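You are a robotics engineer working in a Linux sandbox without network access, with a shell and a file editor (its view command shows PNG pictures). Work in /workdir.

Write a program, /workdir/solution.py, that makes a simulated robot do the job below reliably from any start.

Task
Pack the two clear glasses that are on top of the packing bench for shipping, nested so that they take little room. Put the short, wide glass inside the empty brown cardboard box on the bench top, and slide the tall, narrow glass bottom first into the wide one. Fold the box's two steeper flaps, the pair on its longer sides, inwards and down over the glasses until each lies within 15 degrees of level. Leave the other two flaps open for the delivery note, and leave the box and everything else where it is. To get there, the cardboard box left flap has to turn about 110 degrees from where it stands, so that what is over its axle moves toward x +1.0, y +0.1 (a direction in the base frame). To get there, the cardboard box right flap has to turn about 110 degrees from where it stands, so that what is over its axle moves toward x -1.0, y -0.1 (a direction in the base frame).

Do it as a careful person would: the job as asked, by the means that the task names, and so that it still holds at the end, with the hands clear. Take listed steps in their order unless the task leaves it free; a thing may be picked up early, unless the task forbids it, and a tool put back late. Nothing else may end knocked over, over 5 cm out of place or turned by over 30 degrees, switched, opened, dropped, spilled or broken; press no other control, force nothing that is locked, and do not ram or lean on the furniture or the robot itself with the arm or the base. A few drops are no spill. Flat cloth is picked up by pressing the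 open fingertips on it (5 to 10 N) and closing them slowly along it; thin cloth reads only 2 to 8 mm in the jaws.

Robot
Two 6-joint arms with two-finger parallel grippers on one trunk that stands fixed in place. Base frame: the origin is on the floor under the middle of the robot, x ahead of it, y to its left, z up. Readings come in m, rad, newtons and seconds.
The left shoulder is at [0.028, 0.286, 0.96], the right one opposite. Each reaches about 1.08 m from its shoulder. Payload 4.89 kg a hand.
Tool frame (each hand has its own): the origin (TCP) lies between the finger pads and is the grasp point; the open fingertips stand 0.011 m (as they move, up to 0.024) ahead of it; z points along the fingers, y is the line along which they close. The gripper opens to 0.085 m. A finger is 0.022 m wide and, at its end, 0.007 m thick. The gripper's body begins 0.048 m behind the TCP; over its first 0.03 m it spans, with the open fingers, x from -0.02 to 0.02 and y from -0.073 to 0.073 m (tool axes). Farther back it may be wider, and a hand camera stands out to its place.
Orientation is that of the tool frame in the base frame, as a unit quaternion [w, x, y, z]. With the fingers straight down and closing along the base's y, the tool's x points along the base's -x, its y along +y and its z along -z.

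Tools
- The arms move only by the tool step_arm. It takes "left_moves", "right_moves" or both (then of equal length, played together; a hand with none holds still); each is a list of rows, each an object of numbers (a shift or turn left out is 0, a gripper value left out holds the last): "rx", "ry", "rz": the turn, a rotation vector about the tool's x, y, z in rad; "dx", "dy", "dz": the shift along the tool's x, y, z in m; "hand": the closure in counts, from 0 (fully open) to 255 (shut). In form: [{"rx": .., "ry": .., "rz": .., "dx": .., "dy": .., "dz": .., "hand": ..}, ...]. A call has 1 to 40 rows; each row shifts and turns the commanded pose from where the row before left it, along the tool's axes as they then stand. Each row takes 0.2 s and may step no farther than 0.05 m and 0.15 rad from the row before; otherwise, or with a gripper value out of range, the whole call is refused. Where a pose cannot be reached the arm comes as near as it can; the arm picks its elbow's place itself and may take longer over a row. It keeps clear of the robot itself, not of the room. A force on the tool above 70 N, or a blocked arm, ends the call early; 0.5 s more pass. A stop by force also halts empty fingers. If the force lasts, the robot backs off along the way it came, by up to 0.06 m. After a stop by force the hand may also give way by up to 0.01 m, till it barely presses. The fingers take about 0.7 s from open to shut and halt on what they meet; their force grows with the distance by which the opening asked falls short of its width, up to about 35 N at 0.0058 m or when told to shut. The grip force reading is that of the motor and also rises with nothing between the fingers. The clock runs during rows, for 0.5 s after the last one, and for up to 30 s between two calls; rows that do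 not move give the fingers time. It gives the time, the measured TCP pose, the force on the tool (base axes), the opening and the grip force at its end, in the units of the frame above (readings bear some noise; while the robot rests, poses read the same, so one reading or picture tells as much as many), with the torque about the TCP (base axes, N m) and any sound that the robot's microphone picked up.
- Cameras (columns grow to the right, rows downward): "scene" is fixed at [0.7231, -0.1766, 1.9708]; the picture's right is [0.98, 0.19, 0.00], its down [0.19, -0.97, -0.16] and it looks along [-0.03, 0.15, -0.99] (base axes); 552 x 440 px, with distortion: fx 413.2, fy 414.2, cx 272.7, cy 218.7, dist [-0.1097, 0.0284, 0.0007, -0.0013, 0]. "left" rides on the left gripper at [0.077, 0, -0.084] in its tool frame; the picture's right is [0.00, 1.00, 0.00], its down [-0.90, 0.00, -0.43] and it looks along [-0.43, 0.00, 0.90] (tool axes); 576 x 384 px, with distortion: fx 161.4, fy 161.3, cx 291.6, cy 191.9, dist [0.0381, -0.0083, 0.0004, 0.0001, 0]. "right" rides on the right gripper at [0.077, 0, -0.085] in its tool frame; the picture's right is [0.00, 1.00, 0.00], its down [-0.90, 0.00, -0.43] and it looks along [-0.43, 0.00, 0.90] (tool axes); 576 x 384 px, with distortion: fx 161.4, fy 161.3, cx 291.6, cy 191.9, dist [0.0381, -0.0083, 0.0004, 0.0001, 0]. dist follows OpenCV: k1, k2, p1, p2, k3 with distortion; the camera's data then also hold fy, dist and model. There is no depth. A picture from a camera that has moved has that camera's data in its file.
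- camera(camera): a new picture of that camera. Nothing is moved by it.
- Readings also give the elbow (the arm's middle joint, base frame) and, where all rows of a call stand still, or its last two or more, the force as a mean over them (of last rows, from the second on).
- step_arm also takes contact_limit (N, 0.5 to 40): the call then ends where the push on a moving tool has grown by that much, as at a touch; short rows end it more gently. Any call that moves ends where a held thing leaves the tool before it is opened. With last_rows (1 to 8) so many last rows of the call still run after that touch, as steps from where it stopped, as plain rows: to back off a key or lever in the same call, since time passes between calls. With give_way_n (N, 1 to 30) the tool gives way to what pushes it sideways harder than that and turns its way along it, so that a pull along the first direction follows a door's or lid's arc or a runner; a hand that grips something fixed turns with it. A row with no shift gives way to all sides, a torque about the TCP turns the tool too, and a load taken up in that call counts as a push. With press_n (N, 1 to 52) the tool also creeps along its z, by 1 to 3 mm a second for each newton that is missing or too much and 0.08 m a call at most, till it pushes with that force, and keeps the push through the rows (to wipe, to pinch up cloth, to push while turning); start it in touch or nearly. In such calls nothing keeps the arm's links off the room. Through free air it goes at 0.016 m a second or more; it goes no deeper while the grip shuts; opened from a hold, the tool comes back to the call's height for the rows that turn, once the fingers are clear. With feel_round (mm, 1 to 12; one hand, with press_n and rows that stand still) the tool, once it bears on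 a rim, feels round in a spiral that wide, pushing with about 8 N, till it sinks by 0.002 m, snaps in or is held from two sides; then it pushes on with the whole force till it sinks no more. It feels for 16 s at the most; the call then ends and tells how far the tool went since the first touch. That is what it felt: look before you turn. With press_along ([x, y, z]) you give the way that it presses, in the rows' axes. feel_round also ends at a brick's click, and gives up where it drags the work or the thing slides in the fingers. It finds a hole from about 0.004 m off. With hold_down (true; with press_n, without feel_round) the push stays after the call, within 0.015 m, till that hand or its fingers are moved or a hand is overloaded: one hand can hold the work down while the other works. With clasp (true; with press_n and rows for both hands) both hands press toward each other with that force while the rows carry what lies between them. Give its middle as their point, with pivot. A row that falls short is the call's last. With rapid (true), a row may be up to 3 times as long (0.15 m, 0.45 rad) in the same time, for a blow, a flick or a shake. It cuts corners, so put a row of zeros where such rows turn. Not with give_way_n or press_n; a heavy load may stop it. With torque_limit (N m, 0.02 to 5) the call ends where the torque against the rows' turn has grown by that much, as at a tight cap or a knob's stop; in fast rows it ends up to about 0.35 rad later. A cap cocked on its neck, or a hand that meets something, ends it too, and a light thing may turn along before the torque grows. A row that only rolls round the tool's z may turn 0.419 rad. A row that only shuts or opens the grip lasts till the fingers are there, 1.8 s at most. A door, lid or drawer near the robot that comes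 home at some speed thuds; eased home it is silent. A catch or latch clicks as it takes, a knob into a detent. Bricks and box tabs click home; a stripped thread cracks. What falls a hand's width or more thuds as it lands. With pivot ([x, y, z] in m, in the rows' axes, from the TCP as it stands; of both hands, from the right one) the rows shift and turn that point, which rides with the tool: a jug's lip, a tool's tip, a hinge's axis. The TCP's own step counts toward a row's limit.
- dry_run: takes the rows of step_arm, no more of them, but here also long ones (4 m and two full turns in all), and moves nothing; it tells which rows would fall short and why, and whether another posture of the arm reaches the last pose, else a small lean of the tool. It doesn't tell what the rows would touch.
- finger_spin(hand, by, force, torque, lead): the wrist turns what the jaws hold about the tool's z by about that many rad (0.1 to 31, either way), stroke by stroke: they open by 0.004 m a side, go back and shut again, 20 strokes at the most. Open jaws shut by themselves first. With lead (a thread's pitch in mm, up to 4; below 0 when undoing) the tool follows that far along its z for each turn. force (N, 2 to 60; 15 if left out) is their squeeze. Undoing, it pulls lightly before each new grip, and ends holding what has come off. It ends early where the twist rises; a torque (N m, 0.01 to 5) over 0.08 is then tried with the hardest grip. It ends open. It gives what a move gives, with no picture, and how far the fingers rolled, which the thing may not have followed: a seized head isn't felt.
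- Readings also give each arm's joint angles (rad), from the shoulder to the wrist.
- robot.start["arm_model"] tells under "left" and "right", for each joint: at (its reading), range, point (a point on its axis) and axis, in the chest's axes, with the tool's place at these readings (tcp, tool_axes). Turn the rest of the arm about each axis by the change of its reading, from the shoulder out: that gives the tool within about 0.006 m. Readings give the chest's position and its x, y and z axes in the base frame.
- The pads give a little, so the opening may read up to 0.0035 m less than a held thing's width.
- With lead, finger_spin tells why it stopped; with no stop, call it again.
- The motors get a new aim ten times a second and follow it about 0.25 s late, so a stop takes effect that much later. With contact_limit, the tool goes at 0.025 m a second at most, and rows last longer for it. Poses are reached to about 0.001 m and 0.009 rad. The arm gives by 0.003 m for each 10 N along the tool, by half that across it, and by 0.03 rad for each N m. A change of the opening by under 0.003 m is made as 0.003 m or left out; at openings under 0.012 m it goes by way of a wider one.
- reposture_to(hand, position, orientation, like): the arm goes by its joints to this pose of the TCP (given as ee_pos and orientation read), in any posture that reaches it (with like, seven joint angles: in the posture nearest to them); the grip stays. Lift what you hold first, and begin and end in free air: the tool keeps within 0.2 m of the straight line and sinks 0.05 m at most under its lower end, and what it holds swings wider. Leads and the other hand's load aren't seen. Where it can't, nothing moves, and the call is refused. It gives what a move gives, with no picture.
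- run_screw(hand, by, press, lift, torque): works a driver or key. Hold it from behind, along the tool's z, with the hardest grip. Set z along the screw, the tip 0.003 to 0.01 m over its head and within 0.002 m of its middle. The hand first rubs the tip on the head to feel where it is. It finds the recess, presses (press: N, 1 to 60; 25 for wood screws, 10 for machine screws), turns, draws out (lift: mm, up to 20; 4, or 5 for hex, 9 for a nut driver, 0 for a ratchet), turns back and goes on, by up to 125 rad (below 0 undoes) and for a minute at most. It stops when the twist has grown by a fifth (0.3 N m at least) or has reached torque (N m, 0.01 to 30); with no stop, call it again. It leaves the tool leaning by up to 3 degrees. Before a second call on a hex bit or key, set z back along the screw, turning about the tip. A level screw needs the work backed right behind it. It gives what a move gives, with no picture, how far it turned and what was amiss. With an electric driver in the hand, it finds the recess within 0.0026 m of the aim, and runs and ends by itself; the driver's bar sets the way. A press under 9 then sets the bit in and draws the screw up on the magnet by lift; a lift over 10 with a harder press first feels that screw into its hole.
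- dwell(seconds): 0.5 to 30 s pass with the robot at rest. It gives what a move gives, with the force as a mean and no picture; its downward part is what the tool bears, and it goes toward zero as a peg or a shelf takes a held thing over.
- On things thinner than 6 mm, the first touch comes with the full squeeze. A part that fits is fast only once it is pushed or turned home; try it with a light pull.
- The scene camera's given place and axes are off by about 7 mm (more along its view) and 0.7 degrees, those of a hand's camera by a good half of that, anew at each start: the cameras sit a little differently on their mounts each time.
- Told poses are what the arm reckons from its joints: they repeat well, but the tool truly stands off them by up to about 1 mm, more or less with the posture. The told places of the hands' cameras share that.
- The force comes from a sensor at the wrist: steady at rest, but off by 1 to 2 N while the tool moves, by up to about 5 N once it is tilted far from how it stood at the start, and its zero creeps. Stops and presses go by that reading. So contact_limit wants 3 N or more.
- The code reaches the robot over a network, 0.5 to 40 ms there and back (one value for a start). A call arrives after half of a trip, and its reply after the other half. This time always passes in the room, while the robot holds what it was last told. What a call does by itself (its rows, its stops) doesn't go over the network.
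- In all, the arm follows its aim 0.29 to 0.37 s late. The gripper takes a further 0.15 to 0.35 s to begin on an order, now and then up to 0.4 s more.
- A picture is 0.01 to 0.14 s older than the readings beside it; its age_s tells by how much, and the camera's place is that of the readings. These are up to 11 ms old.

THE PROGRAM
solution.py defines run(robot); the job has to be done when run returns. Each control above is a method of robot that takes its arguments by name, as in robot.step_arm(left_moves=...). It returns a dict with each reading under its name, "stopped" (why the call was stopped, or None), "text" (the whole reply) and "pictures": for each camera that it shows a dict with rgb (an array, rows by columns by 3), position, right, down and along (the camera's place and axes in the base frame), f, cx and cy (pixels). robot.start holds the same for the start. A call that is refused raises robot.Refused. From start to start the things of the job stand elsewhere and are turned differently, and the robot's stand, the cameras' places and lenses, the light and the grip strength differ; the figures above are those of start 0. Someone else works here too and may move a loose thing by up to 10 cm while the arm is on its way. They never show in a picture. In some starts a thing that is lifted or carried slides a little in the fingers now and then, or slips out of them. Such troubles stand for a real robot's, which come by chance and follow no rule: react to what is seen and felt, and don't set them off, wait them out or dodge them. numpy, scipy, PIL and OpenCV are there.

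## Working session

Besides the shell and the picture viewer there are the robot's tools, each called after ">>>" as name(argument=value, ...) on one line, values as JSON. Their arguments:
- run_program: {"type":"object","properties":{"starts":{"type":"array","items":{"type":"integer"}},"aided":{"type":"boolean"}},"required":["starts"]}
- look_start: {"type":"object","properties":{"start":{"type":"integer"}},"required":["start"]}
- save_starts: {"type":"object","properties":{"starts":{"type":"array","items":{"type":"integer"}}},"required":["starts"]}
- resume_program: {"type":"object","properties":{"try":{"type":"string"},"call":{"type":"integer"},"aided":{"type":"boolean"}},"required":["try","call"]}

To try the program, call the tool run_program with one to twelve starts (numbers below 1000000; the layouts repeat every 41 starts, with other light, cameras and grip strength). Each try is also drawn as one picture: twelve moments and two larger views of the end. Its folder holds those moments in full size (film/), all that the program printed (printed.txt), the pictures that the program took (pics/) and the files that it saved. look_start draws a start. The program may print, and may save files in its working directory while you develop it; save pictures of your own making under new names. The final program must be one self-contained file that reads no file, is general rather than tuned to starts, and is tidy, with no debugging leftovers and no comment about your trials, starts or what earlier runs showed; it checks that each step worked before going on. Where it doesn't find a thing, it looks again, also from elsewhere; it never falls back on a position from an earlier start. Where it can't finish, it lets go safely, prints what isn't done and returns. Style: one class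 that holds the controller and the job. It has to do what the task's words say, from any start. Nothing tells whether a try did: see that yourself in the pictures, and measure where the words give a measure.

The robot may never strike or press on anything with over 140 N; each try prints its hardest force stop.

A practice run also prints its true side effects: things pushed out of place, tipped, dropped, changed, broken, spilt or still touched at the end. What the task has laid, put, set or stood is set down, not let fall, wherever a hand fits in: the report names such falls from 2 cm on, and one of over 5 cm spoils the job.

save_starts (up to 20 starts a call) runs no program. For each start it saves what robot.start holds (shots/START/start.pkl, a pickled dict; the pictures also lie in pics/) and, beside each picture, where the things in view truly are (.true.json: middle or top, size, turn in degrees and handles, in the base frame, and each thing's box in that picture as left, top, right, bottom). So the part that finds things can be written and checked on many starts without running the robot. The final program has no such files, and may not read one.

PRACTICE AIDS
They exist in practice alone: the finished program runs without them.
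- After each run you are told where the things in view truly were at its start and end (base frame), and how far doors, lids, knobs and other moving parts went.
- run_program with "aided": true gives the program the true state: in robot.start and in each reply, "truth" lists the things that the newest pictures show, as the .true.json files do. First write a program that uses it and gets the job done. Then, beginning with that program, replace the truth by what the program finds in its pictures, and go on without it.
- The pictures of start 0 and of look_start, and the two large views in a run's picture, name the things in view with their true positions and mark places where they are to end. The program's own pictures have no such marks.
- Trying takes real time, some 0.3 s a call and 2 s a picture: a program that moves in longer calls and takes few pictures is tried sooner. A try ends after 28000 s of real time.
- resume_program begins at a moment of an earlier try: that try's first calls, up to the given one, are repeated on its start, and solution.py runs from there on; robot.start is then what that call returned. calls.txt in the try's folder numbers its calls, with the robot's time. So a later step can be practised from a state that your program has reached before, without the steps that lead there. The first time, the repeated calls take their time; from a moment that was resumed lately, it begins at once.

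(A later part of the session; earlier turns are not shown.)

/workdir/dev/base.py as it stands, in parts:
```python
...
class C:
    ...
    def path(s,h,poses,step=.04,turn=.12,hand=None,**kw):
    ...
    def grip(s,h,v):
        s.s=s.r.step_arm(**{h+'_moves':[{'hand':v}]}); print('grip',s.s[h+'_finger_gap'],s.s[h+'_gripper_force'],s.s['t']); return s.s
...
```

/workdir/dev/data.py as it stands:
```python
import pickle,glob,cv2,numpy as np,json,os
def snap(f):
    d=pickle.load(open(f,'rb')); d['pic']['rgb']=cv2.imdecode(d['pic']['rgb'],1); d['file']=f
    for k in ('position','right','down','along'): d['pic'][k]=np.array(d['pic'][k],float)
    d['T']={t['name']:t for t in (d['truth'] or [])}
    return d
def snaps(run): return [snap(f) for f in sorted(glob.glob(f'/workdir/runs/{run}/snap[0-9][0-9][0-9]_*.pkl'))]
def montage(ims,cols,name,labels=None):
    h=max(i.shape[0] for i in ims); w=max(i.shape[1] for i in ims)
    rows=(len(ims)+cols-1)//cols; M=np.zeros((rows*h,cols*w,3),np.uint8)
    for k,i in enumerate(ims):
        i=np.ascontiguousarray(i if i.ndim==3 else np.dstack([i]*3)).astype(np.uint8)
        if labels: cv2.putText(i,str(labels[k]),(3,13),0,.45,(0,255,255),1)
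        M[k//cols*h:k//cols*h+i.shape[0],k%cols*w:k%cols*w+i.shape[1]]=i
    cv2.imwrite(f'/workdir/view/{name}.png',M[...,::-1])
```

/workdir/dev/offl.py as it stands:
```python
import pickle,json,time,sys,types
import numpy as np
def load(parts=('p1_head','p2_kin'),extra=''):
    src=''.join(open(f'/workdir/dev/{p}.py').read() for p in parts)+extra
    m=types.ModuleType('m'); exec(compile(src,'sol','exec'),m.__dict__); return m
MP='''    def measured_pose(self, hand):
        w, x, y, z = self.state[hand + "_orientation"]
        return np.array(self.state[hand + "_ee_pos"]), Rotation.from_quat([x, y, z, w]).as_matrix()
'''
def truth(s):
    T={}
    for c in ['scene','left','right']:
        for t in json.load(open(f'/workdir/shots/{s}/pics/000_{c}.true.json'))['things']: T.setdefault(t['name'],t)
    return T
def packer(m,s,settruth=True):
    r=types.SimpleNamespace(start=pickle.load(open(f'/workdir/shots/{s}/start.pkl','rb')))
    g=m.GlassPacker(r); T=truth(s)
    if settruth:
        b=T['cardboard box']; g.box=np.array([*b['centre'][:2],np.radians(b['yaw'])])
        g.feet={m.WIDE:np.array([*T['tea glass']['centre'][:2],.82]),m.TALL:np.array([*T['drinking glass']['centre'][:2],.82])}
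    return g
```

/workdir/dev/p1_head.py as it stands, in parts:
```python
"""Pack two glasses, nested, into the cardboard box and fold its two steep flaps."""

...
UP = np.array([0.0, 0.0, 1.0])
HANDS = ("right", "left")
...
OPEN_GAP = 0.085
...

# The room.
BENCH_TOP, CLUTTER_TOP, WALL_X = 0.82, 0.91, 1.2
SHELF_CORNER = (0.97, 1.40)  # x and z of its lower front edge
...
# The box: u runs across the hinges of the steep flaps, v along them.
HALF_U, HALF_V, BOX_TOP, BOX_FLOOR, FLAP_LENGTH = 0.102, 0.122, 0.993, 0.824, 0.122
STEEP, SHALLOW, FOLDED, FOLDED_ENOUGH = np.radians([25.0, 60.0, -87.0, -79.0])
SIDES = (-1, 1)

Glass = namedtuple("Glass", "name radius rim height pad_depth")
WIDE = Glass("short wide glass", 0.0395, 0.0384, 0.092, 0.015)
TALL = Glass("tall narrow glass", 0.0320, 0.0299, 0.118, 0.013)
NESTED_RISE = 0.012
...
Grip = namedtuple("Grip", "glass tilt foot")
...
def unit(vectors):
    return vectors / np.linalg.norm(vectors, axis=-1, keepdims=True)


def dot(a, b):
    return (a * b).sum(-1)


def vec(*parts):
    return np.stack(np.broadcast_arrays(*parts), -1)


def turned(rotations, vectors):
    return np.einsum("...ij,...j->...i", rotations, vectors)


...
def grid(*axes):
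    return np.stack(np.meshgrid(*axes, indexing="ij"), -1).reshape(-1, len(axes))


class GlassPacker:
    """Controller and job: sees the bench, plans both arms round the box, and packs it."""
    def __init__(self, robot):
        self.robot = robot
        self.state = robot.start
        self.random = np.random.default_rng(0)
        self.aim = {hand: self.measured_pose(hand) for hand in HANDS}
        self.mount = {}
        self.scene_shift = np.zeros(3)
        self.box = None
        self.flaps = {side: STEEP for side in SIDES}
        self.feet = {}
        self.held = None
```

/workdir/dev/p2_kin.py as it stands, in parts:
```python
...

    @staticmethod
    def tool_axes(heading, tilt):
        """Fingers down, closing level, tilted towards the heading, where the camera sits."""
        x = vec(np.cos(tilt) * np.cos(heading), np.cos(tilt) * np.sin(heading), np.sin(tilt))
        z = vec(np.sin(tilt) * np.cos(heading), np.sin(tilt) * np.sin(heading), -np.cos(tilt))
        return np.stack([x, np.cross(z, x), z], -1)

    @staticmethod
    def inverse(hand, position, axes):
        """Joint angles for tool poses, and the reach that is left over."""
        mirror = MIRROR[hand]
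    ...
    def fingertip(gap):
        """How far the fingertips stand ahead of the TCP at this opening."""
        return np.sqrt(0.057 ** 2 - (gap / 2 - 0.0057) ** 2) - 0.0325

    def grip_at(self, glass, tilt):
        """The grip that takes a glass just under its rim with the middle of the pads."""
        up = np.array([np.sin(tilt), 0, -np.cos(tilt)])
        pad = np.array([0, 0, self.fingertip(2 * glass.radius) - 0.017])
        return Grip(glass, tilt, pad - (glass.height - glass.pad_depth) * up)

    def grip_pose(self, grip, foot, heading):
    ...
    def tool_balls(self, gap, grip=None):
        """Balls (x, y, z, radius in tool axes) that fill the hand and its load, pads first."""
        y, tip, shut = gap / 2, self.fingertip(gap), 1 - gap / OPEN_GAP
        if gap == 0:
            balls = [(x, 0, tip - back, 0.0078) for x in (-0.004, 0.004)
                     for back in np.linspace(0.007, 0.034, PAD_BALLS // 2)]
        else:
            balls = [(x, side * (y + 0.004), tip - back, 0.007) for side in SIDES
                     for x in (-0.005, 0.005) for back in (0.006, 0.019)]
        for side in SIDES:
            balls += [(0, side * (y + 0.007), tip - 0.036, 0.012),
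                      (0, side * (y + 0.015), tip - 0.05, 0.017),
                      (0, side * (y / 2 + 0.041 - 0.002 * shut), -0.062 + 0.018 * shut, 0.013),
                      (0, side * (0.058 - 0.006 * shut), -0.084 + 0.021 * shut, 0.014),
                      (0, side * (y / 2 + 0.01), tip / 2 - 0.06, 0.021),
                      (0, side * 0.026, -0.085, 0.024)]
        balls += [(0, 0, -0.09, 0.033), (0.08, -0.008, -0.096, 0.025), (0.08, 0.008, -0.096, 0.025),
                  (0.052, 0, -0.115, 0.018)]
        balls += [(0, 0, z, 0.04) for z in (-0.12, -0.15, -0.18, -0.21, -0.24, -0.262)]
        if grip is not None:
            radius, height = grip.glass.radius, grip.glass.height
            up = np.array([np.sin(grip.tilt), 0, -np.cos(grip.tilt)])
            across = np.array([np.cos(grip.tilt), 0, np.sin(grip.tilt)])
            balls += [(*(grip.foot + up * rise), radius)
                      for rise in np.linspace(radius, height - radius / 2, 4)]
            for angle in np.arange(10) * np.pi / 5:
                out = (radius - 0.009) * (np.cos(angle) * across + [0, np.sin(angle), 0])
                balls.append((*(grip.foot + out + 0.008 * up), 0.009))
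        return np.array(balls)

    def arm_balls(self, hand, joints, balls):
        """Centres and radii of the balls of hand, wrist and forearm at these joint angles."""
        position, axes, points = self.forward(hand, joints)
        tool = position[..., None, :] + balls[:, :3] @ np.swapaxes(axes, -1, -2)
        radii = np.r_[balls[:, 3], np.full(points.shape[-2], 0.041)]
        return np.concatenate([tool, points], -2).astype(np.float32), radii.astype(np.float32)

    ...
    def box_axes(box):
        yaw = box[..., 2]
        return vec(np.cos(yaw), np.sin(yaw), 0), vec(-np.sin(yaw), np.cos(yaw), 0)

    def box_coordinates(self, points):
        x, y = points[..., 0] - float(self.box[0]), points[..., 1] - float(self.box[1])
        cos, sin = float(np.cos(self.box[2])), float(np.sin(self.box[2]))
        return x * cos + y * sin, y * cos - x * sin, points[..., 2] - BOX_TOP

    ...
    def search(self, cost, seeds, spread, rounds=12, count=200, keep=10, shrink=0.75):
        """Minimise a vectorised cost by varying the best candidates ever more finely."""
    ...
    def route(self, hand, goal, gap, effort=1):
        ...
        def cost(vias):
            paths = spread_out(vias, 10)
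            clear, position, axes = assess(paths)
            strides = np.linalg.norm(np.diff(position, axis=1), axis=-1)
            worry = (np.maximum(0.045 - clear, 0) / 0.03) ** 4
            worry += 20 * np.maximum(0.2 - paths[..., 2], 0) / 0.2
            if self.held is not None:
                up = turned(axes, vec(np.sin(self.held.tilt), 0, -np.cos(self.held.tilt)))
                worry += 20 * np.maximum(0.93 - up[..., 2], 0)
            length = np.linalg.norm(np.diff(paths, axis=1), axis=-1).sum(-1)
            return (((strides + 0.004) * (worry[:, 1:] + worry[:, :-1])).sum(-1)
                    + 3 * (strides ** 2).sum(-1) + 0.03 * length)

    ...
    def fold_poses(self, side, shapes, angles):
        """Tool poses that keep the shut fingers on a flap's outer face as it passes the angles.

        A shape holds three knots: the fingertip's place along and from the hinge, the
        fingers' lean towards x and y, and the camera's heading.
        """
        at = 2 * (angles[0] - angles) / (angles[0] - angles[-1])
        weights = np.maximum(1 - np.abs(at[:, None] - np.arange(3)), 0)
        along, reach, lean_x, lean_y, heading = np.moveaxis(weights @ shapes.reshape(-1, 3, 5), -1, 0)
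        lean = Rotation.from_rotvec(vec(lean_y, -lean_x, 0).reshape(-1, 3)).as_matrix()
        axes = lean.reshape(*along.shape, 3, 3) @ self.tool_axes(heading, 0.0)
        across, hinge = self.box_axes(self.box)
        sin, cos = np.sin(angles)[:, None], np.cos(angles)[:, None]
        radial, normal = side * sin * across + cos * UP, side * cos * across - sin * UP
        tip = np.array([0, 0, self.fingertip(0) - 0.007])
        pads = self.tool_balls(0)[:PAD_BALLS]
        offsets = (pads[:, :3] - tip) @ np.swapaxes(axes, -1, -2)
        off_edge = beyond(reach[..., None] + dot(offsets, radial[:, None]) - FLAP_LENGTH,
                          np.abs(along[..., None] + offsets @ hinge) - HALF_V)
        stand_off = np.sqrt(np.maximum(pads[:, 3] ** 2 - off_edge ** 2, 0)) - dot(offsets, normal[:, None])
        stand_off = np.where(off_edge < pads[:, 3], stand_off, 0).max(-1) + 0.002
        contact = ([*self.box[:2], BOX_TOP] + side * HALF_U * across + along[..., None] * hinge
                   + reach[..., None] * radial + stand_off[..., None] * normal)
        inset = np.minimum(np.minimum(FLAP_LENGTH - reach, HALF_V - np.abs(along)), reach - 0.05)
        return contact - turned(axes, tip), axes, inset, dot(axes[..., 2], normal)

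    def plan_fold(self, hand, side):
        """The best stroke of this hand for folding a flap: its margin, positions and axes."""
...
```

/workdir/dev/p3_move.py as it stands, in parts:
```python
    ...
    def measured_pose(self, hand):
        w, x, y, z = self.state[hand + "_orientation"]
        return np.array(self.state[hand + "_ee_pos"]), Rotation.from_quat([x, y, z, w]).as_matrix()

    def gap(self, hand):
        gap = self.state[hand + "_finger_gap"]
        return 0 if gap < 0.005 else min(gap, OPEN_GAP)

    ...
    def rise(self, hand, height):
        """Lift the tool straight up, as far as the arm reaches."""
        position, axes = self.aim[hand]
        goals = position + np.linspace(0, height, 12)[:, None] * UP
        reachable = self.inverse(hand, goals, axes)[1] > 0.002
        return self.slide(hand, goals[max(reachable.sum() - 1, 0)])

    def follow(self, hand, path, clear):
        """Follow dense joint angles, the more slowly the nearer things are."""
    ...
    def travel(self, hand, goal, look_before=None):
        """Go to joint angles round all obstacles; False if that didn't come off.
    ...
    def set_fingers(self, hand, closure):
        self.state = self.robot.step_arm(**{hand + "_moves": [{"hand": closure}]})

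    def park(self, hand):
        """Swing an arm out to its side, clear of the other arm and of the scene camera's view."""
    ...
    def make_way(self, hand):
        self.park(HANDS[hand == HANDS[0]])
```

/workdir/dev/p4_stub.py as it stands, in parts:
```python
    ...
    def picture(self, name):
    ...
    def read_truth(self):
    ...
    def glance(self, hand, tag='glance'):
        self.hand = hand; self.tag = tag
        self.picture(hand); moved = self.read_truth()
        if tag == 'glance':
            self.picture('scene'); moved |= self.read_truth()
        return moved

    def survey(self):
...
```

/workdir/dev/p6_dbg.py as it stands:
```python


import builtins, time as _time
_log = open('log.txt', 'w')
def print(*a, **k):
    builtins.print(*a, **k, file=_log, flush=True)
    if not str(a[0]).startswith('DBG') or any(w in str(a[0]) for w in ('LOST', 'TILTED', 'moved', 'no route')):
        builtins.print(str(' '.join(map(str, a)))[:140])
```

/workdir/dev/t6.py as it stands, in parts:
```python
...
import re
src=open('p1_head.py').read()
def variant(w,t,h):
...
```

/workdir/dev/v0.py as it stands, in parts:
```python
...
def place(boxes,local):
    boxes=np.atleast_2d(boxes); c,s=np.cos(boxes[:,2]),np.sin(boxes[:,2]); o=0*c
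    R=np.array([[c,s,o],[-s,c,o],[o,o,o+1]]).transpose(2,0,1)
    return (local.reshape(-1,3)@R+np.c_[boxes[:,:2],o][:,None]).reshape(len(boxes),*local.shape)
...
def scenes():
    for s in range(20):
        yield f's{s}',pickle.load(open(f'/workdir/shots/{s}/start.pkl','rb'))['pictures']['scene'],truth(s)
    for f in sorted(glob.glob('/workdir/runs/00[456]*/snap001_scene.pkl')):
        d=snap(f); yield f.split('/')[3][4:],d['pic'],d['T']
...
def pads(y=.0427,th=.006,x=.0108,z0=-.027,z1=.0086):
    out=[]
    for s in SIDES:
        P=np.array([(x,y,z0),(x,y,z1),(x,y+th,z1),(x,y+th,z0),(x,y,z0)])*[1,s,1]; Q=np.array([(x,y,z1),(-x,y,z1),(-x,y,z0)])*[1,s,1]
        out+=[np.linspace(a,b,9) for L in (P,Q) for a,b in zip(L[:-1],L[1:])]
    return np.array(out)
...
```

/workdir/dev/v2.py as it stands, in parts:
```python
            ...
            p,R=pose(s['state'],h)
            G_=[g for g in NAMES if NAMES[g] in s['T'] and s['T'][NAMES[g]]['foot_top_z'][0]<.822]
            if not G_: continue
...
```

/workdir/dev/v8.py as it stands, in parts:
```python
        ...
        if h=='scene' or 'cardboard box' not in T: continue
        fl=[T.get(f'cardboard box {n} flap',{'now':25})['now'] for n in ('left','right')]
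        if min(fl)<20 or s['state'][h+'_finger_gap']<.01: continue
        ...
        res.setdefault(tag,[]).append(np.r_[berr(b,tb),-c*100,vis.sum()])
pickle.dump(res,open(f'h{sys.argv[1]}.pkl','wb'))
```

```bash
cd /workdir/dev; mkdir -p old; cp p*.py old/; cat > p4_see.py <<'E'
    # ---------------------------------------------------------------- pictures

    @staticmethod
    def contours(shade):
        """A picture's edges and its thin dark lines, as vectors at twice their normal's angle."""
        def slope(image, sigma, x, y):
            return ndimage.gaussian_filter(image, (sigma, sigma, 0), (y, x, 0), mode="nearest")

        x, y = slope(shade, 1.0, 1, 0), slope(shade, 1.0, 0, 1)
        tensor = cv2.GaussianBlur(vec(x * x - y * y, 2 * x * y, x * x + y * y).mean(2), (0, 0), 0.7)
        contrast = np.sqrt(tensor[..., 2:]) + 1e-6
        edges = tensor[..., :2] / (contrast * (contrast + 0.02))

        grey = shade.mean(-1, keepdims=True)
        x, y, xx, yy, xy = (slope(grey, 1.2, *order)
                            for order in ((1, 0), (0, 1), (2, 0), (0, 2), (1, 1)))
        spread = np.hypot(xx - yy, 2 * xy) + 1e-9
        depth = np.maximum(xx + yy + spread - np.hypot(x, y), 0) / 2
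        return edges, np.dstack([xx - yy, 2 * xy]) * depth / ((depth + 0.012) * spread)

    def view(self, camera, picture):
        """A picture made ready for fitting outlines to it, from the camera's corrected place."""
        shade = np.log(picture["rgb"].astype(np.float32) + 12)
        lens = tuple(map(float, (picture["f"], picture["fy"], picture["cx"], picture["cy"],
                                 *picture["dist"][:4])))
        view = View(camera, CAMERA_PLACE, CAMERA_AXES, lens, shade, *self.contours(shade))
        if camera == "scene":
            return view._replace(position=picture["position"] + self.scene_shift,
                                 axes=vec(picture["right"], picture["down"], picture["along"]))
        if self.gap(camera) > OPEN_GAP - 0.001:
            self.calibrate(view)
        position, axes = self.measured_pose(camera)
        return view._replace(position=position + axes @ self.mount[camera], axes=axes @ CAMERA_AXES)

    def look(self, camera):
        return self.view(camera, self.robot.camera(camera=camera)["pictures"][camera])

    @staticmethod
    def project(view, points):
        local = (points - view.position).astype(np.float32) @ view.axes.astype(np.float32)
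        depth = np.maximum(local[..., 2], 1e-3)
        x, y = local[..., 0] / depth, local[..., 1] / depth
        fx, fy, cx, cy, k1, k2, p1, p2 = view.lens
        square = np.minimum(x * x + y * y, 5)
        gain = 1 + square * (k1 + k2 * square) + 2 * (p1 * y + p2 * x).clip(-0.01, 0.01)
        return fx * (x * gain + p2 * square) + cx, fy * (y * gain + p1 * square) + cy

    def match(self, view, field, curves):
        """How well a contour in the picture runs along each segment of the curves (-1 to 1)."""
        x, y = self.project(view, curves)
        dx, dy = np.diff(x), np.diff(y)
        middles = vec(x[..., 1:] - dx / 2, y[..., 1:] - dy / 2).reshape(len(curves), -1, 2)
        found = cv2.remap(field, middles, None, cv2.INTER_LINEAR).reshape(*dx.shape, 2)
        return ((found[..., 0] * (dy * dy - dx * dx) - 2 * found[..., 1] * dx * dy)
                / (dx * dx + dy * dy + 1e-6))

    def fit(self, score, field, blur, candidates, spread):
        """The best candidate and its score: sifted on the blurred field, refined on the sharp."""
        soft = cv2.GaussianBlur(field, (0, 0), blur)
        scores = np.concatenate([score(soft, candidates[first:first + 4000])
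                                 for first in range(0, len(candidates), 4000)])
        best, cost = self.search(lambda trials: -score(field, trials),
                                 candidates[np.argsort(-scores)[:30]], spread, count=120)
        return best, -cost

    def calibrate(self, view):
        """Find where a hand's camera sits on its mount from the outlines of the open pads."""
        x, y, back, tip = 0.0108, 0.0427, -0.027, 0.0086
        side = np.array([(x, y + 0.006, back), (x, y, back), (x, y, tip), (-x, y, tip),
                         (-x, y, back)])
        front = np.array([(x, y, tip), (x, y + 0.006, tip), (x, y + 0.006, back)])
        edges = np.concatenate([np.linspace(line[:-1], line[1:], 9, axis=1) for line in (side, front)])
        edges = np.concatenate([edges, edges * [1, -1, 1]])

        def score(field, shifts):
            return self.match(view, field, edges - shifts[:, None, None]).mean((1, 2))

        self.pad_edges[view.camera].append(view.edges)
        shift, _ = self.fit(score, np.mean(self.pad_edges[view.camera], 0), 1.5,
                            grid(*[np.linspace(-0.014, 0.014, 21)] * 3), 0.001)
        self.mount[view.camera] = CAMERA_PLACE + shift

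    def visible(self, view, points, boards):
        """Which points are in the picture, behind none of the boards and neither of the arms."""
        x, y = self.project(view, points)
        height, width = view.shade.shape[:2]
        shown = (x > 1) & (x < width - 2) & (y > 1) & (y < height - 2)
        rays = points - view.position
        lengths = np.linalg.norm(rays, axis=-1)
        for corner, corner_a, corner_b in self.placed(self.box, boards[:, [0, 1, 3]]):
            a, b = corner_a - corner, corner_b - corner
            share = (corner - view.position) @ np.cross(a, b) / (rays @ np.cross(a, b) + 1e-12)
            hit = view.position + share[..., None] * rays - corner
            shown &= ~((share > 0) & ((1 - share) * lengths > 0.008)
                       & (np.abs(hit @ a / (a @ a) - 0.5) < 0.5) & (np.abs(hit @ b / (b @ b) - 0.5) < 0.5))
        for hand in HANDS:
            joints = self.inverse(hand, *self.aim[hand])[0]
            centres, radii = self.arm_balls(hand, joints, self.tool_balls(self.gap(hand)))
            centres = centres - view.position
            along = unit(rays) @ centres.T
            shown &= ~((along > 0.04) & (along < lengths[..., None])
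                       & (dot(centres, centres) - along ** 2 < radii ** 2)).any(-1)
        return shown

    # ---------------------------------------------------------------- seeing the box

    @staticmethod
    def board(out, hinge, half_width, angle, length):
        """Corners, in the box's axes, of a board that leans outward by an angle from a hinge."""
        along = half_width * np.cross(UP, out)
        tip = hinge + length * (np.sin(angle) * out + np.cos(angle) * UP)
        return np.array([hinge - along, tip - along, tip + along, hinge + along])

    def flap_board(self, side, angle):
        out = vec(side, 0, 0)
        return self.board(out, HALF_U * out + BOX_TOP * UP, FLAP_HALF_WIDTH, angle, FLAP_LENGTH)

    def boards(self):
        """The steep flaps, the shallow flaps and the four walls."""
        shallow = [self.board(out, HALF_V * out + (BOX_TOP + 0.004) * UP, HALF_U - 0.0015, SHALLOW,
                              FLAP_LENGTH) for out in vec(0, SIDES, 0)]
        walls = [self.board(out, reach * out + BOX_TOP * UP, width, np.pi, BOX_TOP - BENCH_TOP)
                 for outs, reach, width in ((vec(SIDES, 0, 0), HALF_U, HALF_V),
                                            (vec(0, SIDES, 0), HALF_V, HALF_U)) for out in outs]
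        return np.array([self.flap_board(side, self.flaps[side]) for side in SIDES] + shallow + walls)

    @staticmethod
    def outlines(boards, steps):
        """Points along each board's edges; the hinge comes last."""
        return np.linspace(boards, np.roll(boards, -1, -2), steps + 1, axis=-2)

    def placed(self, boxes, points):
        """Points given in the box's axes, in the base frame for each pose of the box."""
        across, along = self.box_axes(boxes)
        axes = np.stack(np.broadcast_arrays(across, along, UP), -2)
        moved = points.reshape(-1, 3) @ axes + (boxes * [1, 1, 0])[..., None, :]
        return moved.reshape(*boxes.shape[:-1], *points.shape)

    def find_box(self, view, poses):
        """The pose of the box that fits its flaps' outlines best, and its score."""
        edges = self.outlines(self.boards()[:4], 4)

        def score(field, boxes):
            return self.match(view, field, self.placed(boxes, edges)).mean((1, 2, 3))

        blur = 0.0042 * view.lens[0] / max(view.position[2] - BOX_TOP, 0.1)
        return self.fit(score, view.edges, blur, poses, np.array([0.008, 0.008, 0.05]))

    def fit_box(self, view):
        """The box's pose refined by all its edges in view, or None if these don't bear it out."""
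        boards = self.boards()
        edges = self.outlines(boards, 8)
        edges = np.concatenate([*edges[:4], *edges[4:6, :3], edges[6:, 1]])
        shown = self.visible(view, self.placed(self.box, (edges[:, 1:] + edges[:, :-1]) / 2), boards)
        if shown.sum() < 64:
            return None

        def score(field, boxes):
            return self.match(view, field, self.placed(boxes, edges))[:, shown].mean(-1)

        near = grid(*[np.linspace(-0.028, 0.028, 15)] * 2, np.linspace(-0.06, 0.06, 5))
        box, value = self.fit(score, view.edges, 1.5, self.box + near, np.array([0.003, 0.003, 0.02]))
        self.note = value, shown.sum()  # DBG
        return box if value > BOX_SEEN else None

    def flap_angle(self, side, views):
        """The angle at which a steep flap's outline fits the views best."""
        angles = np.radians(np.arange(-96, 75, 1.0))
        edges = self.outlines(np.array([self.flap_board(side, angle) for angle in angles]), 10)
        edges = self.placed(self.box, edges[:, :3])
        others = np.delete(self.boards(), SIDES.index(side), 0)
        total, count = 0, 10
        for view in views:
            shown = self.visible(view, (edges[..., 1:, :] + edges[..., :-1, :]) / 2, others)
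            field = cv2.GaussianBlur(view.edges, (0, 0), 1.2)
            total += (self.match(view, field, edges) * shown).sum((1, 2))
            count += shown.sum((1, 2))
        self.note = angles, total / count  # DBG
        return angles[(total / count).argmax()]

    # ---------------------------------------------------------------- seeing the glasses

    @staticmethod
    def ring(radius, height, steps=48):
        angles = np.linspace(0, 2 * np.pi, steps + 1)
        return vec(radius * np.cos(angles), radius * np.sin(angles), height)

    def in_box(self, points):
        u, v, _ = self.box_coordinates(points)
        return (np.abs(u) < HALF_U) & (np.abs(v) < HALF_V)

    def standing(self, glass, places):
        """The glass's foot points at these places: on the bench, in the box, or nested."""
        feet = vec(places[..., 0], places[..., 1], BENCH_TOP)
        feet[..., 2] = np.where(self.in_box(feet), BOX_FLOOR, BENCH_TOP)
        if glass is TALL and WIDE in self.feet:
            nested = np.linalg.norm((feet - self.feet[WIDE])[..., :2], axis=-1) < WIDE.radius
            feet[..., 2] += NESTED_RISE * (nested & self.in_box(feet))
        return feet

    def find_glass(self, view, glass, middle, span):
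        """The foot point within a span of the middle whose rim fits the view best, and its score."""
        rim = self.ring(glass.rim, glass.height)
        pixel = np.linalg.norm(middle + glass.height * UP - view.position) / view.lens[0]
        steps = np.linspace(-span, span, 2 * int(span / min(1.6 * pixel, 0.004)) + 1)
        feet = self.standing(glass, middle[:2] + grid(steps, steps))
        for other, foot in self.feet.items():
            if other is not glass and not self.in_box(foot):
                feet = feet[np.linalg.norm(feet - foot, axis=-1) > other.radius]
        if len(feet) == 0:
            return middle, 0

        def score(field, trials):
            return self.match(view, field, trials[:, None] + rim).mean(-1)

        return self.fit(score, view.lines, 0.7, feet, np.array([pixel, pixel, 0]))

    def fit_held(self, hand):
        """The held glass's rim in the hand's camera: its middle's x and z and its tilt."""
        view = self.look(hand)._replace(position=self.mount[hand], axes=CAMERA_AXES)
        view = view._replace(edges=np.dstack([view.edges, view.lines]))
        glass, tilt, foot = self.held
        rings = np.array([self.ring(glass.rim, 0), self.ring(*glass.heel) - glass.height * UP])

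        def score(field, poses):
            x, z, lean = poses.T[..., None, None]
            across, aside, up = np.moveaxis(rings, -1, 0)
            points = vec(x + across * np.cos(lean) + up * np.sin(lean), aside,
                         z + across * np.sin(lean) - up * np.cos(lean))
            return (self.match(view, field[..., :2], points).mean(-1) @ [0.4, 0.2]
                    + 0.4 * self.match(view, field[..., 2:], points[:, 0]).mean(-1)
                    - 0.5 * (poses[:, 2] - tilt) ** 2)

        top = foot + glass.height * self.upright(tilt)
        near = grid(np.arange(-0.012, 0.0121, 0.0015), np.arange(-0.012, 0.027, 0.0015),
                    np.radians(np.arange(-12, 13, 3)))
        return self.fit(score, view.edges, 0.7, [top[0], top[2], tilt] + near,
                        np.array([0.001, 0.001, 0.03]))
E
python3 - <<'E'
import re
s=open('p1_head.py').read()
s=s.replace('''# The room.
BENCH_TOP, CLUTTER_TOP, WALL_X = 0.82, 0.91, 1.2''','''# A hand's camera in tool axes, as designed, and a picture with its camera's pose and lens.
CAMERA_PLACE = np.array([0.077, 0.0, -0.085])
CAMERA_AXES = Rotation.from_rotvec([-0.3488, -0.3493, 1.5425]).as_matrix()
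View = namedtuple("View", "camera position axes lens shade edges lines")
BOX_SEEN, GLASS_SEEN = 0.45, 0.5

# The room.
BENCH_TOP, CLUTTER_TOP, WALL_X = 0.82, 0.93, 1.2''')
s=s.replace('''HALF_U, HALF_V, BOX_TOP, BOX_FLOOR, FLAP_LENGTH = 0.102, 0.122, 0.993, 0.824, 0.122''','''HALF_U, HALF_V, BOX_TOP, BOX_FLOOR = 0.102, 0.122, 0.993, 0.826
FLAP_LENGTH, FLAP_HALF_WIDTH = 0.122, 0.116''')
s=s.replace('''Glass = namedtuple("Glass", "name radius rim height pad_depth")
WIDE = Glass("short wide glass", 0.0395, 0.0384, 0.092, 0.015)
TALL = Glass("tall narrow glass", 0.0320, 0.0299, 0.118, 0.013)''','''# The heel is the radius and height of the ring that shows round a glass's thick bottom.
Glass = namedtuple("Glass", "name radius rim height heel pad_depth")
WIDE = Glass("short wide glass", 0.0395, 0.0384, 0.092, (0.034, 0.007), 0.015)
TALL = Glass("tall narrow glass", 0.0320, 0.0299, 0.118, (0.031, 0.014), 0.013)''')
s=s.replace('''        self.mount = {}
''','''        self.mount = {hand: CAMERA_PLACE for hand in HANDS}
        self.pad_edges = {hand: [] for hand in HANDS}
''')
open('p1_head.py','w').write(s)
s=open('p2_kin.py').read()
s=s.replace('''    def grip_at(self, glass, tilt):
        """The grip that takes a glass just under its rim with the middle of the pads."""
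        up = np.array([np.sin(tilt), 0, -np.cos(tilt)])
        pad = np.array([0, 0, self.fingertip(2 * glass.radius) - 0.017])
        return Grip(glass, tilt, pad - (glass.height - glass.pad_depth) * up)
''','''    @staticmethod
    def upright(tilt):
        """The way up, in the axes of a tool that is tilted this far."""
        return np.array([np.sin(tilt), 0, -np.cos(tilt)])

    def grip_at(self, glass, tilt):
        """The grip that takes a glass just under its rim with the middle of the pads."""
        pad = np.array([0, 0, self.fingertip(2 * glass.radius) - 0.017])
        return Grip(glass, tilt, pad - (glass.height - glass.pad_depth) * self.upright(tilt))
''')
s=s.replace('''            up = np.array([np.sin(grip.tilt), 0, -np.cos(grip.tilt)])
            across = np.array([np.cos(grip.tilt), 0, np.sin(grip.tilt)])
''','''            up, across = self.upright(grip.tilt), self.upright(grip.tilt + np.pi / 2)
''')
s=s.replace('''                up = turned(axes, vec(np.sin(self.held.tilt), 0, -np.cos(self.held.tilt)))
                worry += 20 * np.maximum(0.93 - up[..., 2], 0)''','''                worry += 20 * np.maximum(0.93 - axes[..., 2, :] @ self.upright(self.held.tilt), 0)''')
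s=s.replace("np.abs(along[..., None] + offsets @ hinge) - HALF_V)","np.abs(along[..., None] + offsets @ hinge) - FLAP_HALF_WIDTH)")
s=s.replace("inset = np.minimum(np.minimum(FLAP_LENGTH - reach, HALF_V - np.abs(along)), reach - 0.05)","inset = np.minimum.reduce([FLAP_LENGTH - reach, FLAP_HALF_WIDTH - np.abs(along), reach - 0.05])")
open('p2_kin.py','w').write(s)
E
cat > rp.py <<'E'
from offl import *
from data import *
m=load(('p1_head','p2_kin','p3_move','p4_see')); globals().update({k:v for k,v in m.__dict__.items() if not k.startswith('__')})
np.set_printoptions(precision=1,suppress=True,linewidth=170)
NAMES={WIDE:'tea glass',TALL:'drinking glass'}
def runs(pat='00[456]*'): return sorted(os.path.basename(r) for r in glob.glob('/workdir/runs/'+pat))
def tbox(T): b=T['cardboard box']; return np.array([*b['centre'][:2],np.radians(b['yaw'])])
def berr(b,t): return np.r_[(b[:2]-t[:2])*1e3,(np.degrees(b[2]-t[2])+90)%180-90].round(1)
def tfoot(T,g): t=T[NAMES[g]]; return np.array([*t['centre'][:2],t['foot_top_z'][0]])
def replay(r):
    """yields packer (state, truth set), snap, view, merged truth"""
    S=snaps(r); g=GlassPacker(types.SimpleNamespace(start=S[0]['state'])); T={}
    for s in S[:3][::-1]: T.update(s['T'])
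    for s in S:
        T.update(s['T']); g.state=s['state']; g.aim=s['aim']; g.box=tbox(T)
        g.flaps={sd:np.radians(T.get(f'cardboard box {n} flap',{'now':25})['now']) for sd,n in ((-1,'left'),(1,'right'))}
        g.held=None if s['held'] is None else Grip(WIDE if 'wide' in s['held'][0] else TALL,*s['held'][1:])
        g.feet={k:tfoot(T,k) for k in NAMES if NAMES[k] in T and (g.held is None or g.held.glass is not k)}
        g.robot.camera=lambda camera,s=s:{'pictures':{camera:s['pic']}}
        if s is S[0]:
            b,_=g.find_box(g.look('scene'),g.box+grid(*[np.arange(-.03,.031,.006)]*2,[0])); g.scene_shift=(g.box-b)*[1,1,0]
        yield g,s,g.look(s['name']),T
def report(res):
    for k in sorted(res):
        a=np.array(res[k],float); print(k,len(a),'mean',a.mean(0),'sd',a.std(0),'min',a.min(0),'max',a.max(0))
def both(script):
    import subprocess
    if len(sys.argv)==1:
        ps=[subprocess.Popen([sys.executable,sys.argv[0],str(k)],env=dict(os.environ,OMP_NUM_THREADS='1',OPENBLAS_NUM_THREADS='1')) for k in (0,1)]; [p.wait() for p in ps]
        res={}
        for k in (0,1):
            for a,b in pickle.load(open(f'h{k}.pkl','rb')).items(): res.setdefault(a,[]).extend(b)
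        pickle.dump(res,open('h.pkl','wb')); report(res)
    else:
        res={}; script(int(sys.argv[1]),lambda k,v:res.setdefault(k,[]).append(v)); pickle.dump(res,open(f'h{sys.argv[1]}.pkl','wb'))
E
cat > w1.py <<'E'
from rp import *
def script(k,add):
    rng=np.random.default_rng(k)
    for r in runs()[k::2]:
        last=None
        for g,s,v,T in replay(r):
            tb=g.box.copy(); h=s['name']; shut=g.gap(h if h!='scene' else last or 'right')==0
            tag=(s['tag']+('H' if s['held'] else '')+('S' if shut else '')+str(sum(a<0 for a in g.flaps.values())))
            if h!='scene':
                last=h; hv=v
                g.box=tb+rng.normal(size=3)*([.01,.01,.015] if 'survey' in tag else [.003,.003,.01]); g.note=None
                b=g.fit_box(v)
                if b is not None: add(('box',tag),np.r_[berr(b,tb),g.note[0]*100,g.note[1]])
                else: add(('box rej',tag),np.r_[g.note[0]*100,g.note[1]] if g.note else [0,0])
                g.box=tb
            elif shut:
                g.box=tb+rng.normal(size=3)*[.0015,.0015,.007]
                for side in SIDES:
                    for name,V in (('both',[hv,v]),('scene',[v]),('hand',[hv])):
                        if s['tag']=='end' and name!='scene': continue
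                        a=g.flap_angle(side,V); an,sc=g.note; t=g.flaps[side]
                        add(('flap',tag,name,t<0),np.r_[np.degrees(a-t),100*sc[np.abs(an-t)<.15].max(),100*(sc[np.abs(an-t)<.15].max()-sc[np.abs(an-t)>.25].max())])
both(script)
E
time python3 w1.py
```

```text
('box', 'aboveH0') 26 mean [-0.1 -0.2 -0.  56.5 99.6] sd [0.9 1.  0.5 5.2 5.9] min [-2.3 -1.6 -0.9 45.5 85. ] max [  1.6   2.1   0.8  65.7 110. ]
('box', 'glance0') 16 mean [-0.7  0.8 -0.1 64.2 90.2] sd [ 2.2  1.9  0.5  6.2 25.9] min [-3.5 -2.  -0.9 53.  69. ] max [  5.    4.1   0.8  73.5 148. ]
('box', 'glanceH0') 54 mean [  0.4   0.3  -0.1  56.3 150.3] sd [ 1.3  1.3  0.4  4.5 25.8] min [-2.9 -2.3 -1.1 48.1 67. ] max [  4.4   3.5   0.9  66.3 179. ]
('box', 'glanceS0') 24 mean [ -0.3  -0.1   0.   61.5 111.7] sd [ 1.6  1.4  0.7  5.6 31.6] min [-4.8 -2.6 -1.8 53.2 64. ] max [  1.6   2.1   1.1  73.3 167. ]
('box', 'glanceS1') 51 mean [ -0.1  -0.2  -0.1  65.6 117.4] sd [ 1.6  2.3  0.6  4.4 20. ] min [ -4.1 -10.1  -1.5  56.2  66. ] max [  3.4   2.9   1.   83.8 168. ]
('box', 'glanceS2') 26 mean [ -0.1  -0.5  -0.   64.4 102.1] sd [1.4 1.5 0.5 4.1 9.6] min [-4.4 -5.2 -1.  55.5 80. ] max [  2.4   1.7   1.   70.9 121. ]
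('box', 'released0') 24 mean [ 0.3 -0.1  0.  58.  78. ] sd [1.1 1.1 0.5 5.9 3.4] min [-1.6 -1.5 -1.1 45.9 67. ] max [ 3.1  2.7  1.  67.  84. ]
('box', 'survey0') 26 mean [ -0.1   0.9  -0.2  61.3 158.8] sd [ 2.   2.   0.5  3.9 11.2] min [ -4.3  -2.9  -1.3  53.8 143. ] max [  5.2   4.3   0.8  70.1 180. ]
('box rej', 'aboveH0') 42 mean [0. 0.] sd [0. 0.] min [0. 0.] max [0. 0.]
('box rej', 'glance0') 60 mean [0. 0.] sd [0. 0.] min [0. 0.] max [0. 0.]
('box rej', 'glanceH0') 14 mean [ 3.2 10.5] sd [11.4 37.9] min [0. 0.] max [ 44.4 147. ]
('box rej', 'glanceS0') 2 mean [0. 0.] sd [0. 0.] min [0. 0.] max [0. 0.]
('box rej', 'glanceS1') 1 mean [0. 0.] sd [0. 0.] min [0. 0.] max [0. 0.]
('box rej', 'grippedH0') 70 mean [0. 0.] sd [0. 0.] min [0. 0.] max [0. 0.]
('box rej', 'hover0') 74 mean [0. 0.] sd [0. 0.] min [0. 0.] max [0. 0.]
('box rej', 'released0') 44 mean [1.  1.5] sd [ 6.6 10.1] min [0. 0.] max [44.3 68. ]
('box rej', 'survey20') 12 mean [0. 0.] sd [0. 0.] min [0. 0.] max [0. 0.]
('flap', 'endS2', 'scene', np.True_) 52 mean [ 0.6 52.5  9.4] sd [9.9 3.9 6.7] min [-6.3 42.6 -8.2] max [47.  59.  24.2]
('flap', 'glanceS0', 'both', np.False_) 52 mean [-8.2 40.7 11.6] sd [24.   8.5 12.6] min [-107.    19.8  -29.7] max [ 2.  57.8 36.5]
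('flap', 'glanceS0', 'hand', np.False_) 52 mean [-25.9  30.9   7.1] sd [45.  14.8 14.1] min [-121.1    0.   -35.1] max [19.  51.  30.1]
('flap', 'glanceS0', 'scene', np.False_) 52 mean [-19.3  36.6   1.4] sd [28.9 10.1 12.4] min [-106.1   19.8  -29.7] max [ 2.  55.5 27.1]
('flap', 'glanceS1', 'both', np.False_) 52 mean [-21.4  42.4   8.5] sd [40.5  9.8 10.1] min [-118.1   23.5  -12.8] max [ 2.9 61.3 30.6]
('flap', 'glanceS1', 'both', np.True_) 52 mean [ 1.  62.9 23.1] sd [2.6 3.6 8.5] min [-6.5 53.2 -0.3] max [12.1 69.2 38. ]
('flap', 'glanceS1', 'hand', np.False_) 52 mean [-28.   35.8   7.9] sd [45.   9.1 11.5] min [-115.1   12.8  -18.9] max [ 4.9 53.3 34.8]
('flap', 'glanceS1', 'hand', np.True_) 52 mean [ 3.7 44.7 24.4] sd [13.3 15.9 16.9] min [ -8.6   0.  -44. ] max [75.9 58.8 52.2]
('flap', 'glanceS1', 'scene', np.False_) 52 mean [-31.4  38.   -2.4] sd [33.2 11.2 13.3] min [-121.1   12.1  -33.7] max [ 0.9 55.7 22.5]
('flap', 'glanceS1', 'scene', np.True_) 52 mean [ 3.2 58.8  9.8] sd [5.1 5.2 7.2] min [-6.2 33.6 -1.5] max [23.6 65.2 25.4]
('flap', 'glanceS2', 'both', np.True_) 52 mean [-0.6 52.7 17. ] sd [2.8 5.1 6. ] min [-6.1 38.6  3.9] max [ 4.9 61.1 30. ]
('flap', 'glanceS2', 'hand', np.True_) 52 mean [ 2.2 40.8 16.7] sd [3.1 7.2 7.5] min [-6.1 23.5  1.4] max [ 9.3 57.1 32.9]
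('flap', 'glanceS2', 'scene', np.True_) 52 mean [ 2.3 48.6  7.8] sd [10.5  5.2  7. ] min [-8.3 33.2 -5.1] max [46.1 59.6 28.3]
real	0m43.195s
user	1m20.296s
sys	0m0.979s
```

```bash
cd /workdir/dev; cat > w2.py <<'E'
from rp import *
angles = np.radians(np.arange(-96, 75, 1.0))
def parts(g,side,view):
    edges = g.outlines(np.array([g.flap_board(side, angle) for angle in angles]), 10)
    edges = g.placed(g.box, edges[:, :3]); mid=(edges[..., 1:, :] + edges[..., :-1, :]) / 2
    others = np.delete(g.boards(), SIDES.index(side), 0)
    shown = g.visible(view, mid, others)
    return dict(shown=shown,h=mid[...,2]-BOX_TOP,m0=g.match(view,view.edges,edges),m1=g.match(view,cv2.GaussianBlur(view.edges,(0,0),1.2),edges))
out=[]
rng=np.random.default_rng(0)
for r in runs():
    last=None
    for g,s,v,T in replay(r):
        tb=g.box.copy(); h=s['name']; shut=g.gap(h if h!='scene' else last or 'right')==0
        if h!='scene': last=h; hv=v; hb=None
        elif shut:
            g.box=tb+rng.normal(size=3)*[.0015,.0015,.007]
            n=sum(a<0 for a in g.flaps.values())
            for side in SIDES:
                out.append(dict(r=r,tag=s['tag']+str(n),t=g.flaps[side],scene=parts(g,side,v),hand=parts(g,side,hv),f=s['file']))
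pickle.dump(out,open('flap.pkl','wb'))
E
time python3 w2.py; cat > w3.py <<'E'
from rp import *
angles = np.radians(np.arange(-96, 75, 1.0))
D=pickle.load(open('flap.pkl','rb'))
for key,base,hs,ws in (('m1',.2,.03,1),('m1',.1,.03,1),('m1',.3,.03,1),('m0',.2,.03,1),('m1',.2,.05,.5),('m1',.2,.03,0)):
    res={}
    for d in D:
        sc=0
        for p in (d['scene'],d['hand']):
            w=ws*np.clip(p['h']/hs,0,1); w[:,1]=1
            sc=sc+((p[key]-base)*w*p['shown']).sum((1,2))
        t=d['t']; a=angles[sc.argmax()]
        res.setdefault((d['tag'],bool(t<0)),[]).append((np.degrees(a-t),sc[np.abs(angles-t)<.15].max()-sc[np.abs(angles-t)>.25].max()))
    print(key,base,hs,ws)
    for k in sorted(res):
        a=np.array(res[k]); print('  ',k,len(a),'bad',(np.abs(a[:,0])>8).sum(),np.sort(a[np.abs(a[:,0])>8,0])[:8],'margin',np.percentile(a[:,1],[0,10,50]))
E
python3 w3.py
```

```text
m1 0.2 0.03 1
   ('end2', True) 52 bad 38 [10.7 11.8 11.9 12.  12.9 14.9 14.9 16.9] margin [-12.6  -7.9  -3. ]
   ('glance0', False) 52 bad 5 [-86.  -35.  -26.  -18.1  -9. ] margin [-10.3   0.7   8.4]
   ('glance1', False) 52 bad 7 [-103.1  -78.1  -50.1  -26.1  -19.1   -9.1   -9.1] margin [-6.8  0.3  8. ]
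   ('glance1', True) 52 bad 16 [ 8.8 11.4 12.2 12.4 12.5 15.1 15.1 15.1] margin [-7.2 -2.4  3.6]
   ('glance2', True) 52 bad 37 [ 8.9  9.6 10.7 10.9 12.  12.9 13.  13.5] margin [-10.6  -8.4  -2.7]
m1 0.1 0.03 1
   ('end2', True) 52 bad 41 [10.7 12.8 12.9 12.9 12.9 13.  14.8 14.9] margin [-14.8  -9.8  -4.8]
   ('glance0', False) 52 bad 5 [-38.  -35.  -26.  -18.1  -9. ] margin [-10.3   0.6   9.1]
   ('glance1', False) 52 bad 9 [-81.1 -78.1 -56.1 -50.1 -46.1 -26.1 -19.1  -9.1] margin [-7.3 -1.2  7.9]
   ('glance1', True) 52 bad 21 [11.6 11.8 12.2 12.4 12.5 12.9 13.4 15.1] margin [-9.2 -3.2  1.8]
   ('glance2', True) 52 bad 43 [ 9.6  9.9 10.7 10.9 11.9 12.9 12.9 12.9] margin [-13.3 -10.   -4. ]
m1 0.3 0.03 1
   ('end2', True) 52 bad 27 [10.7 12.9 13.9 14.9 16.9 18.3 18.5 22. ] margin [-8.1 -4.8  0. ]
   ('glance0', False) 52 bad 5 [-86.  -35.  -26.  -18.1  -9. ] margin [-10.3   0.7   8.3]
   ('glance1', False) 52 bad 6 [-103.1 -103.1  -26.1  -19.1   -9.1   -9.1] margin [-6.3  0.5  7.2]
   ('glance1', True) 52 bad 11 [ 8.6  8.8  9.6 11.4 12.4 14.1 15.1 15.3] margin [-5.1 -1.2  5. ]
   ('glance2', True) 52 bad 32 [ 9.6 10.7 11.  11.9 13.5 13.9 14.9 15. ] margin [-8.2 -4.9 -0.2]
m0 0.2 0.03 1
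   ('end2', True) 52 bad 38 [10.7 11.8 11.9 12.9 13.  13.9 14.9 16.9] margin [-12.9 -10.1  -4.4]
   ('glance0', False) 52 bad 4 [-34.  -26.  -18.1 -10. ] margin [-11.2   1.4  10.2]
   ('glance1', False) 52 bad 6 [-78.1 -76.1 -26.1 -19.1 -10.1 -10.1] margin [-7.4  0.6  9.4]
   ('glance1', True) 52 bad 17 [ 8.8 12.2 12.4 12.4 12.5 14.1 15.1 15.3] margin [-7.5 -2.9  3.7]
   ('glance2', True) 52 bad 38 [ 8.9  9.6 10.7 10.9 12.9 12.9 13.  13.9] margin [-12.  -10.   -2.8]
m1 0.2 0.05 0.5
   ('end2', True) 52 bad 32 [10.7 12.9 14.9 16.9 29.8 34.7 35.  38.3] margin [-6.9 -5.2 -1.3]
   ('glance0', False) 52 bad 7 [-38.  -35.  -27.  -26.  -18.1 -12.   -9. ] margin [-6.4  0.3  5.7]
   ('glance1', False) 52 bad 5 [-79.1 -78.1 -26.1 -19.1  -9.1] margin [-4.7  0.3  5. ]
   ('glance1', True) 52 bad 8 [ 8.4  8.6  9.4  9.6 13.1 15.1 16.5 30.3] margin [-3.   0.1  4.8]
   ('glance2', True) 52 bad 33 [ 9.6 10.7 11.9 13.9 14.9 15.  17.9 27.2] margin [-8.7 -4.1 -1.3]
m1 0.2 0.03 0
   ('end2', True) 52 bad 29 [14.9 35.  39.  39.  42.3 45.  45.  49.3] margin [-3.9 -2.8 -0.4]
   ('glance0', False) 52 bad 15 [-42. -38. -36. -34. -29. -27. -25. -23.] margin [-3.1 -0.8  2. ]
   ('glance1', False) 52 bad 13 [-79.1 -79.1 -77.1 -43.1 -31.1 -31.1 -29.1 -29.1] margin [-2.6 -1.1  1.7]
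   ('glance1', True) 52 bad 2 [ 9.6 12.1] margin [-1.3  1.8  5.5]
   ('glance2', True) 52 bad 31 [ 8.6 10.7 13.9 33.  40.  46.3 58.9 63.3] margin [-4.7 -3.2 -0.9]
real	1m49.410s
user	1m36.678s
sys	0m1.711s
```

```bash
cd /workdir/dev; cat > pf.py <<'E'

def partial(self):
    self.survey()
    self.set_fingers('right', 255); self.set_fingers('left', 255)
    stops = list(np.radians(np.array([[-10, -45, -70], [-28, -60, -76]])))
    if self.box[0] * 1000 % 2 > 1: stops = stops[::-1]
    for side, st in zip(sorted(SIDES, key=lambda each: each * np.cos(self.box[2])), stops):
        for stop in [*st, FOLDED]:
            if self.flaps[side] < stop + .03: continue
            plans = {hand: self.plan_fold(hand, side) for hand in HANDS}
            hand = max(HANDS, key=lambda each: min(plans[each][0], 0.02) + .002 * (each == getattr(self, 'hand', 0)))
            margin, positions, axes = plans[hand]
            n = (np.linspace(self.flaps[side] + np.radians(8), FOLDED, 39) >= stop - 1e-6).sum()
            self.make_way(hand)
            if not self.travel(hand, self.inverse(hand, positions[0], axes[0])[0]): print('no travel'); continue
            self.follow(hand, self.inverse(hand, positions[:n], axes[:n])[0], np.zeros(n))
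            self.rise(hand, 0.05)
            self.glance(hand)
            print('flap', side, hand, round(margin, 3), np.degrees(stop).round(), np.degrees(self.flaps[side]).round())
            self.park(hand); self.tag = 'parked'; self.picture('scene'); self.read_truth()
def run(robot):
    partial(GlassPacker(robot))
E
cat p1_head.py p2_kin.py p3_move.py old/p4_stub.py old/p5_job.py pf.py p6_dbg.py > ../solution.py
```

```text
(no output)
```

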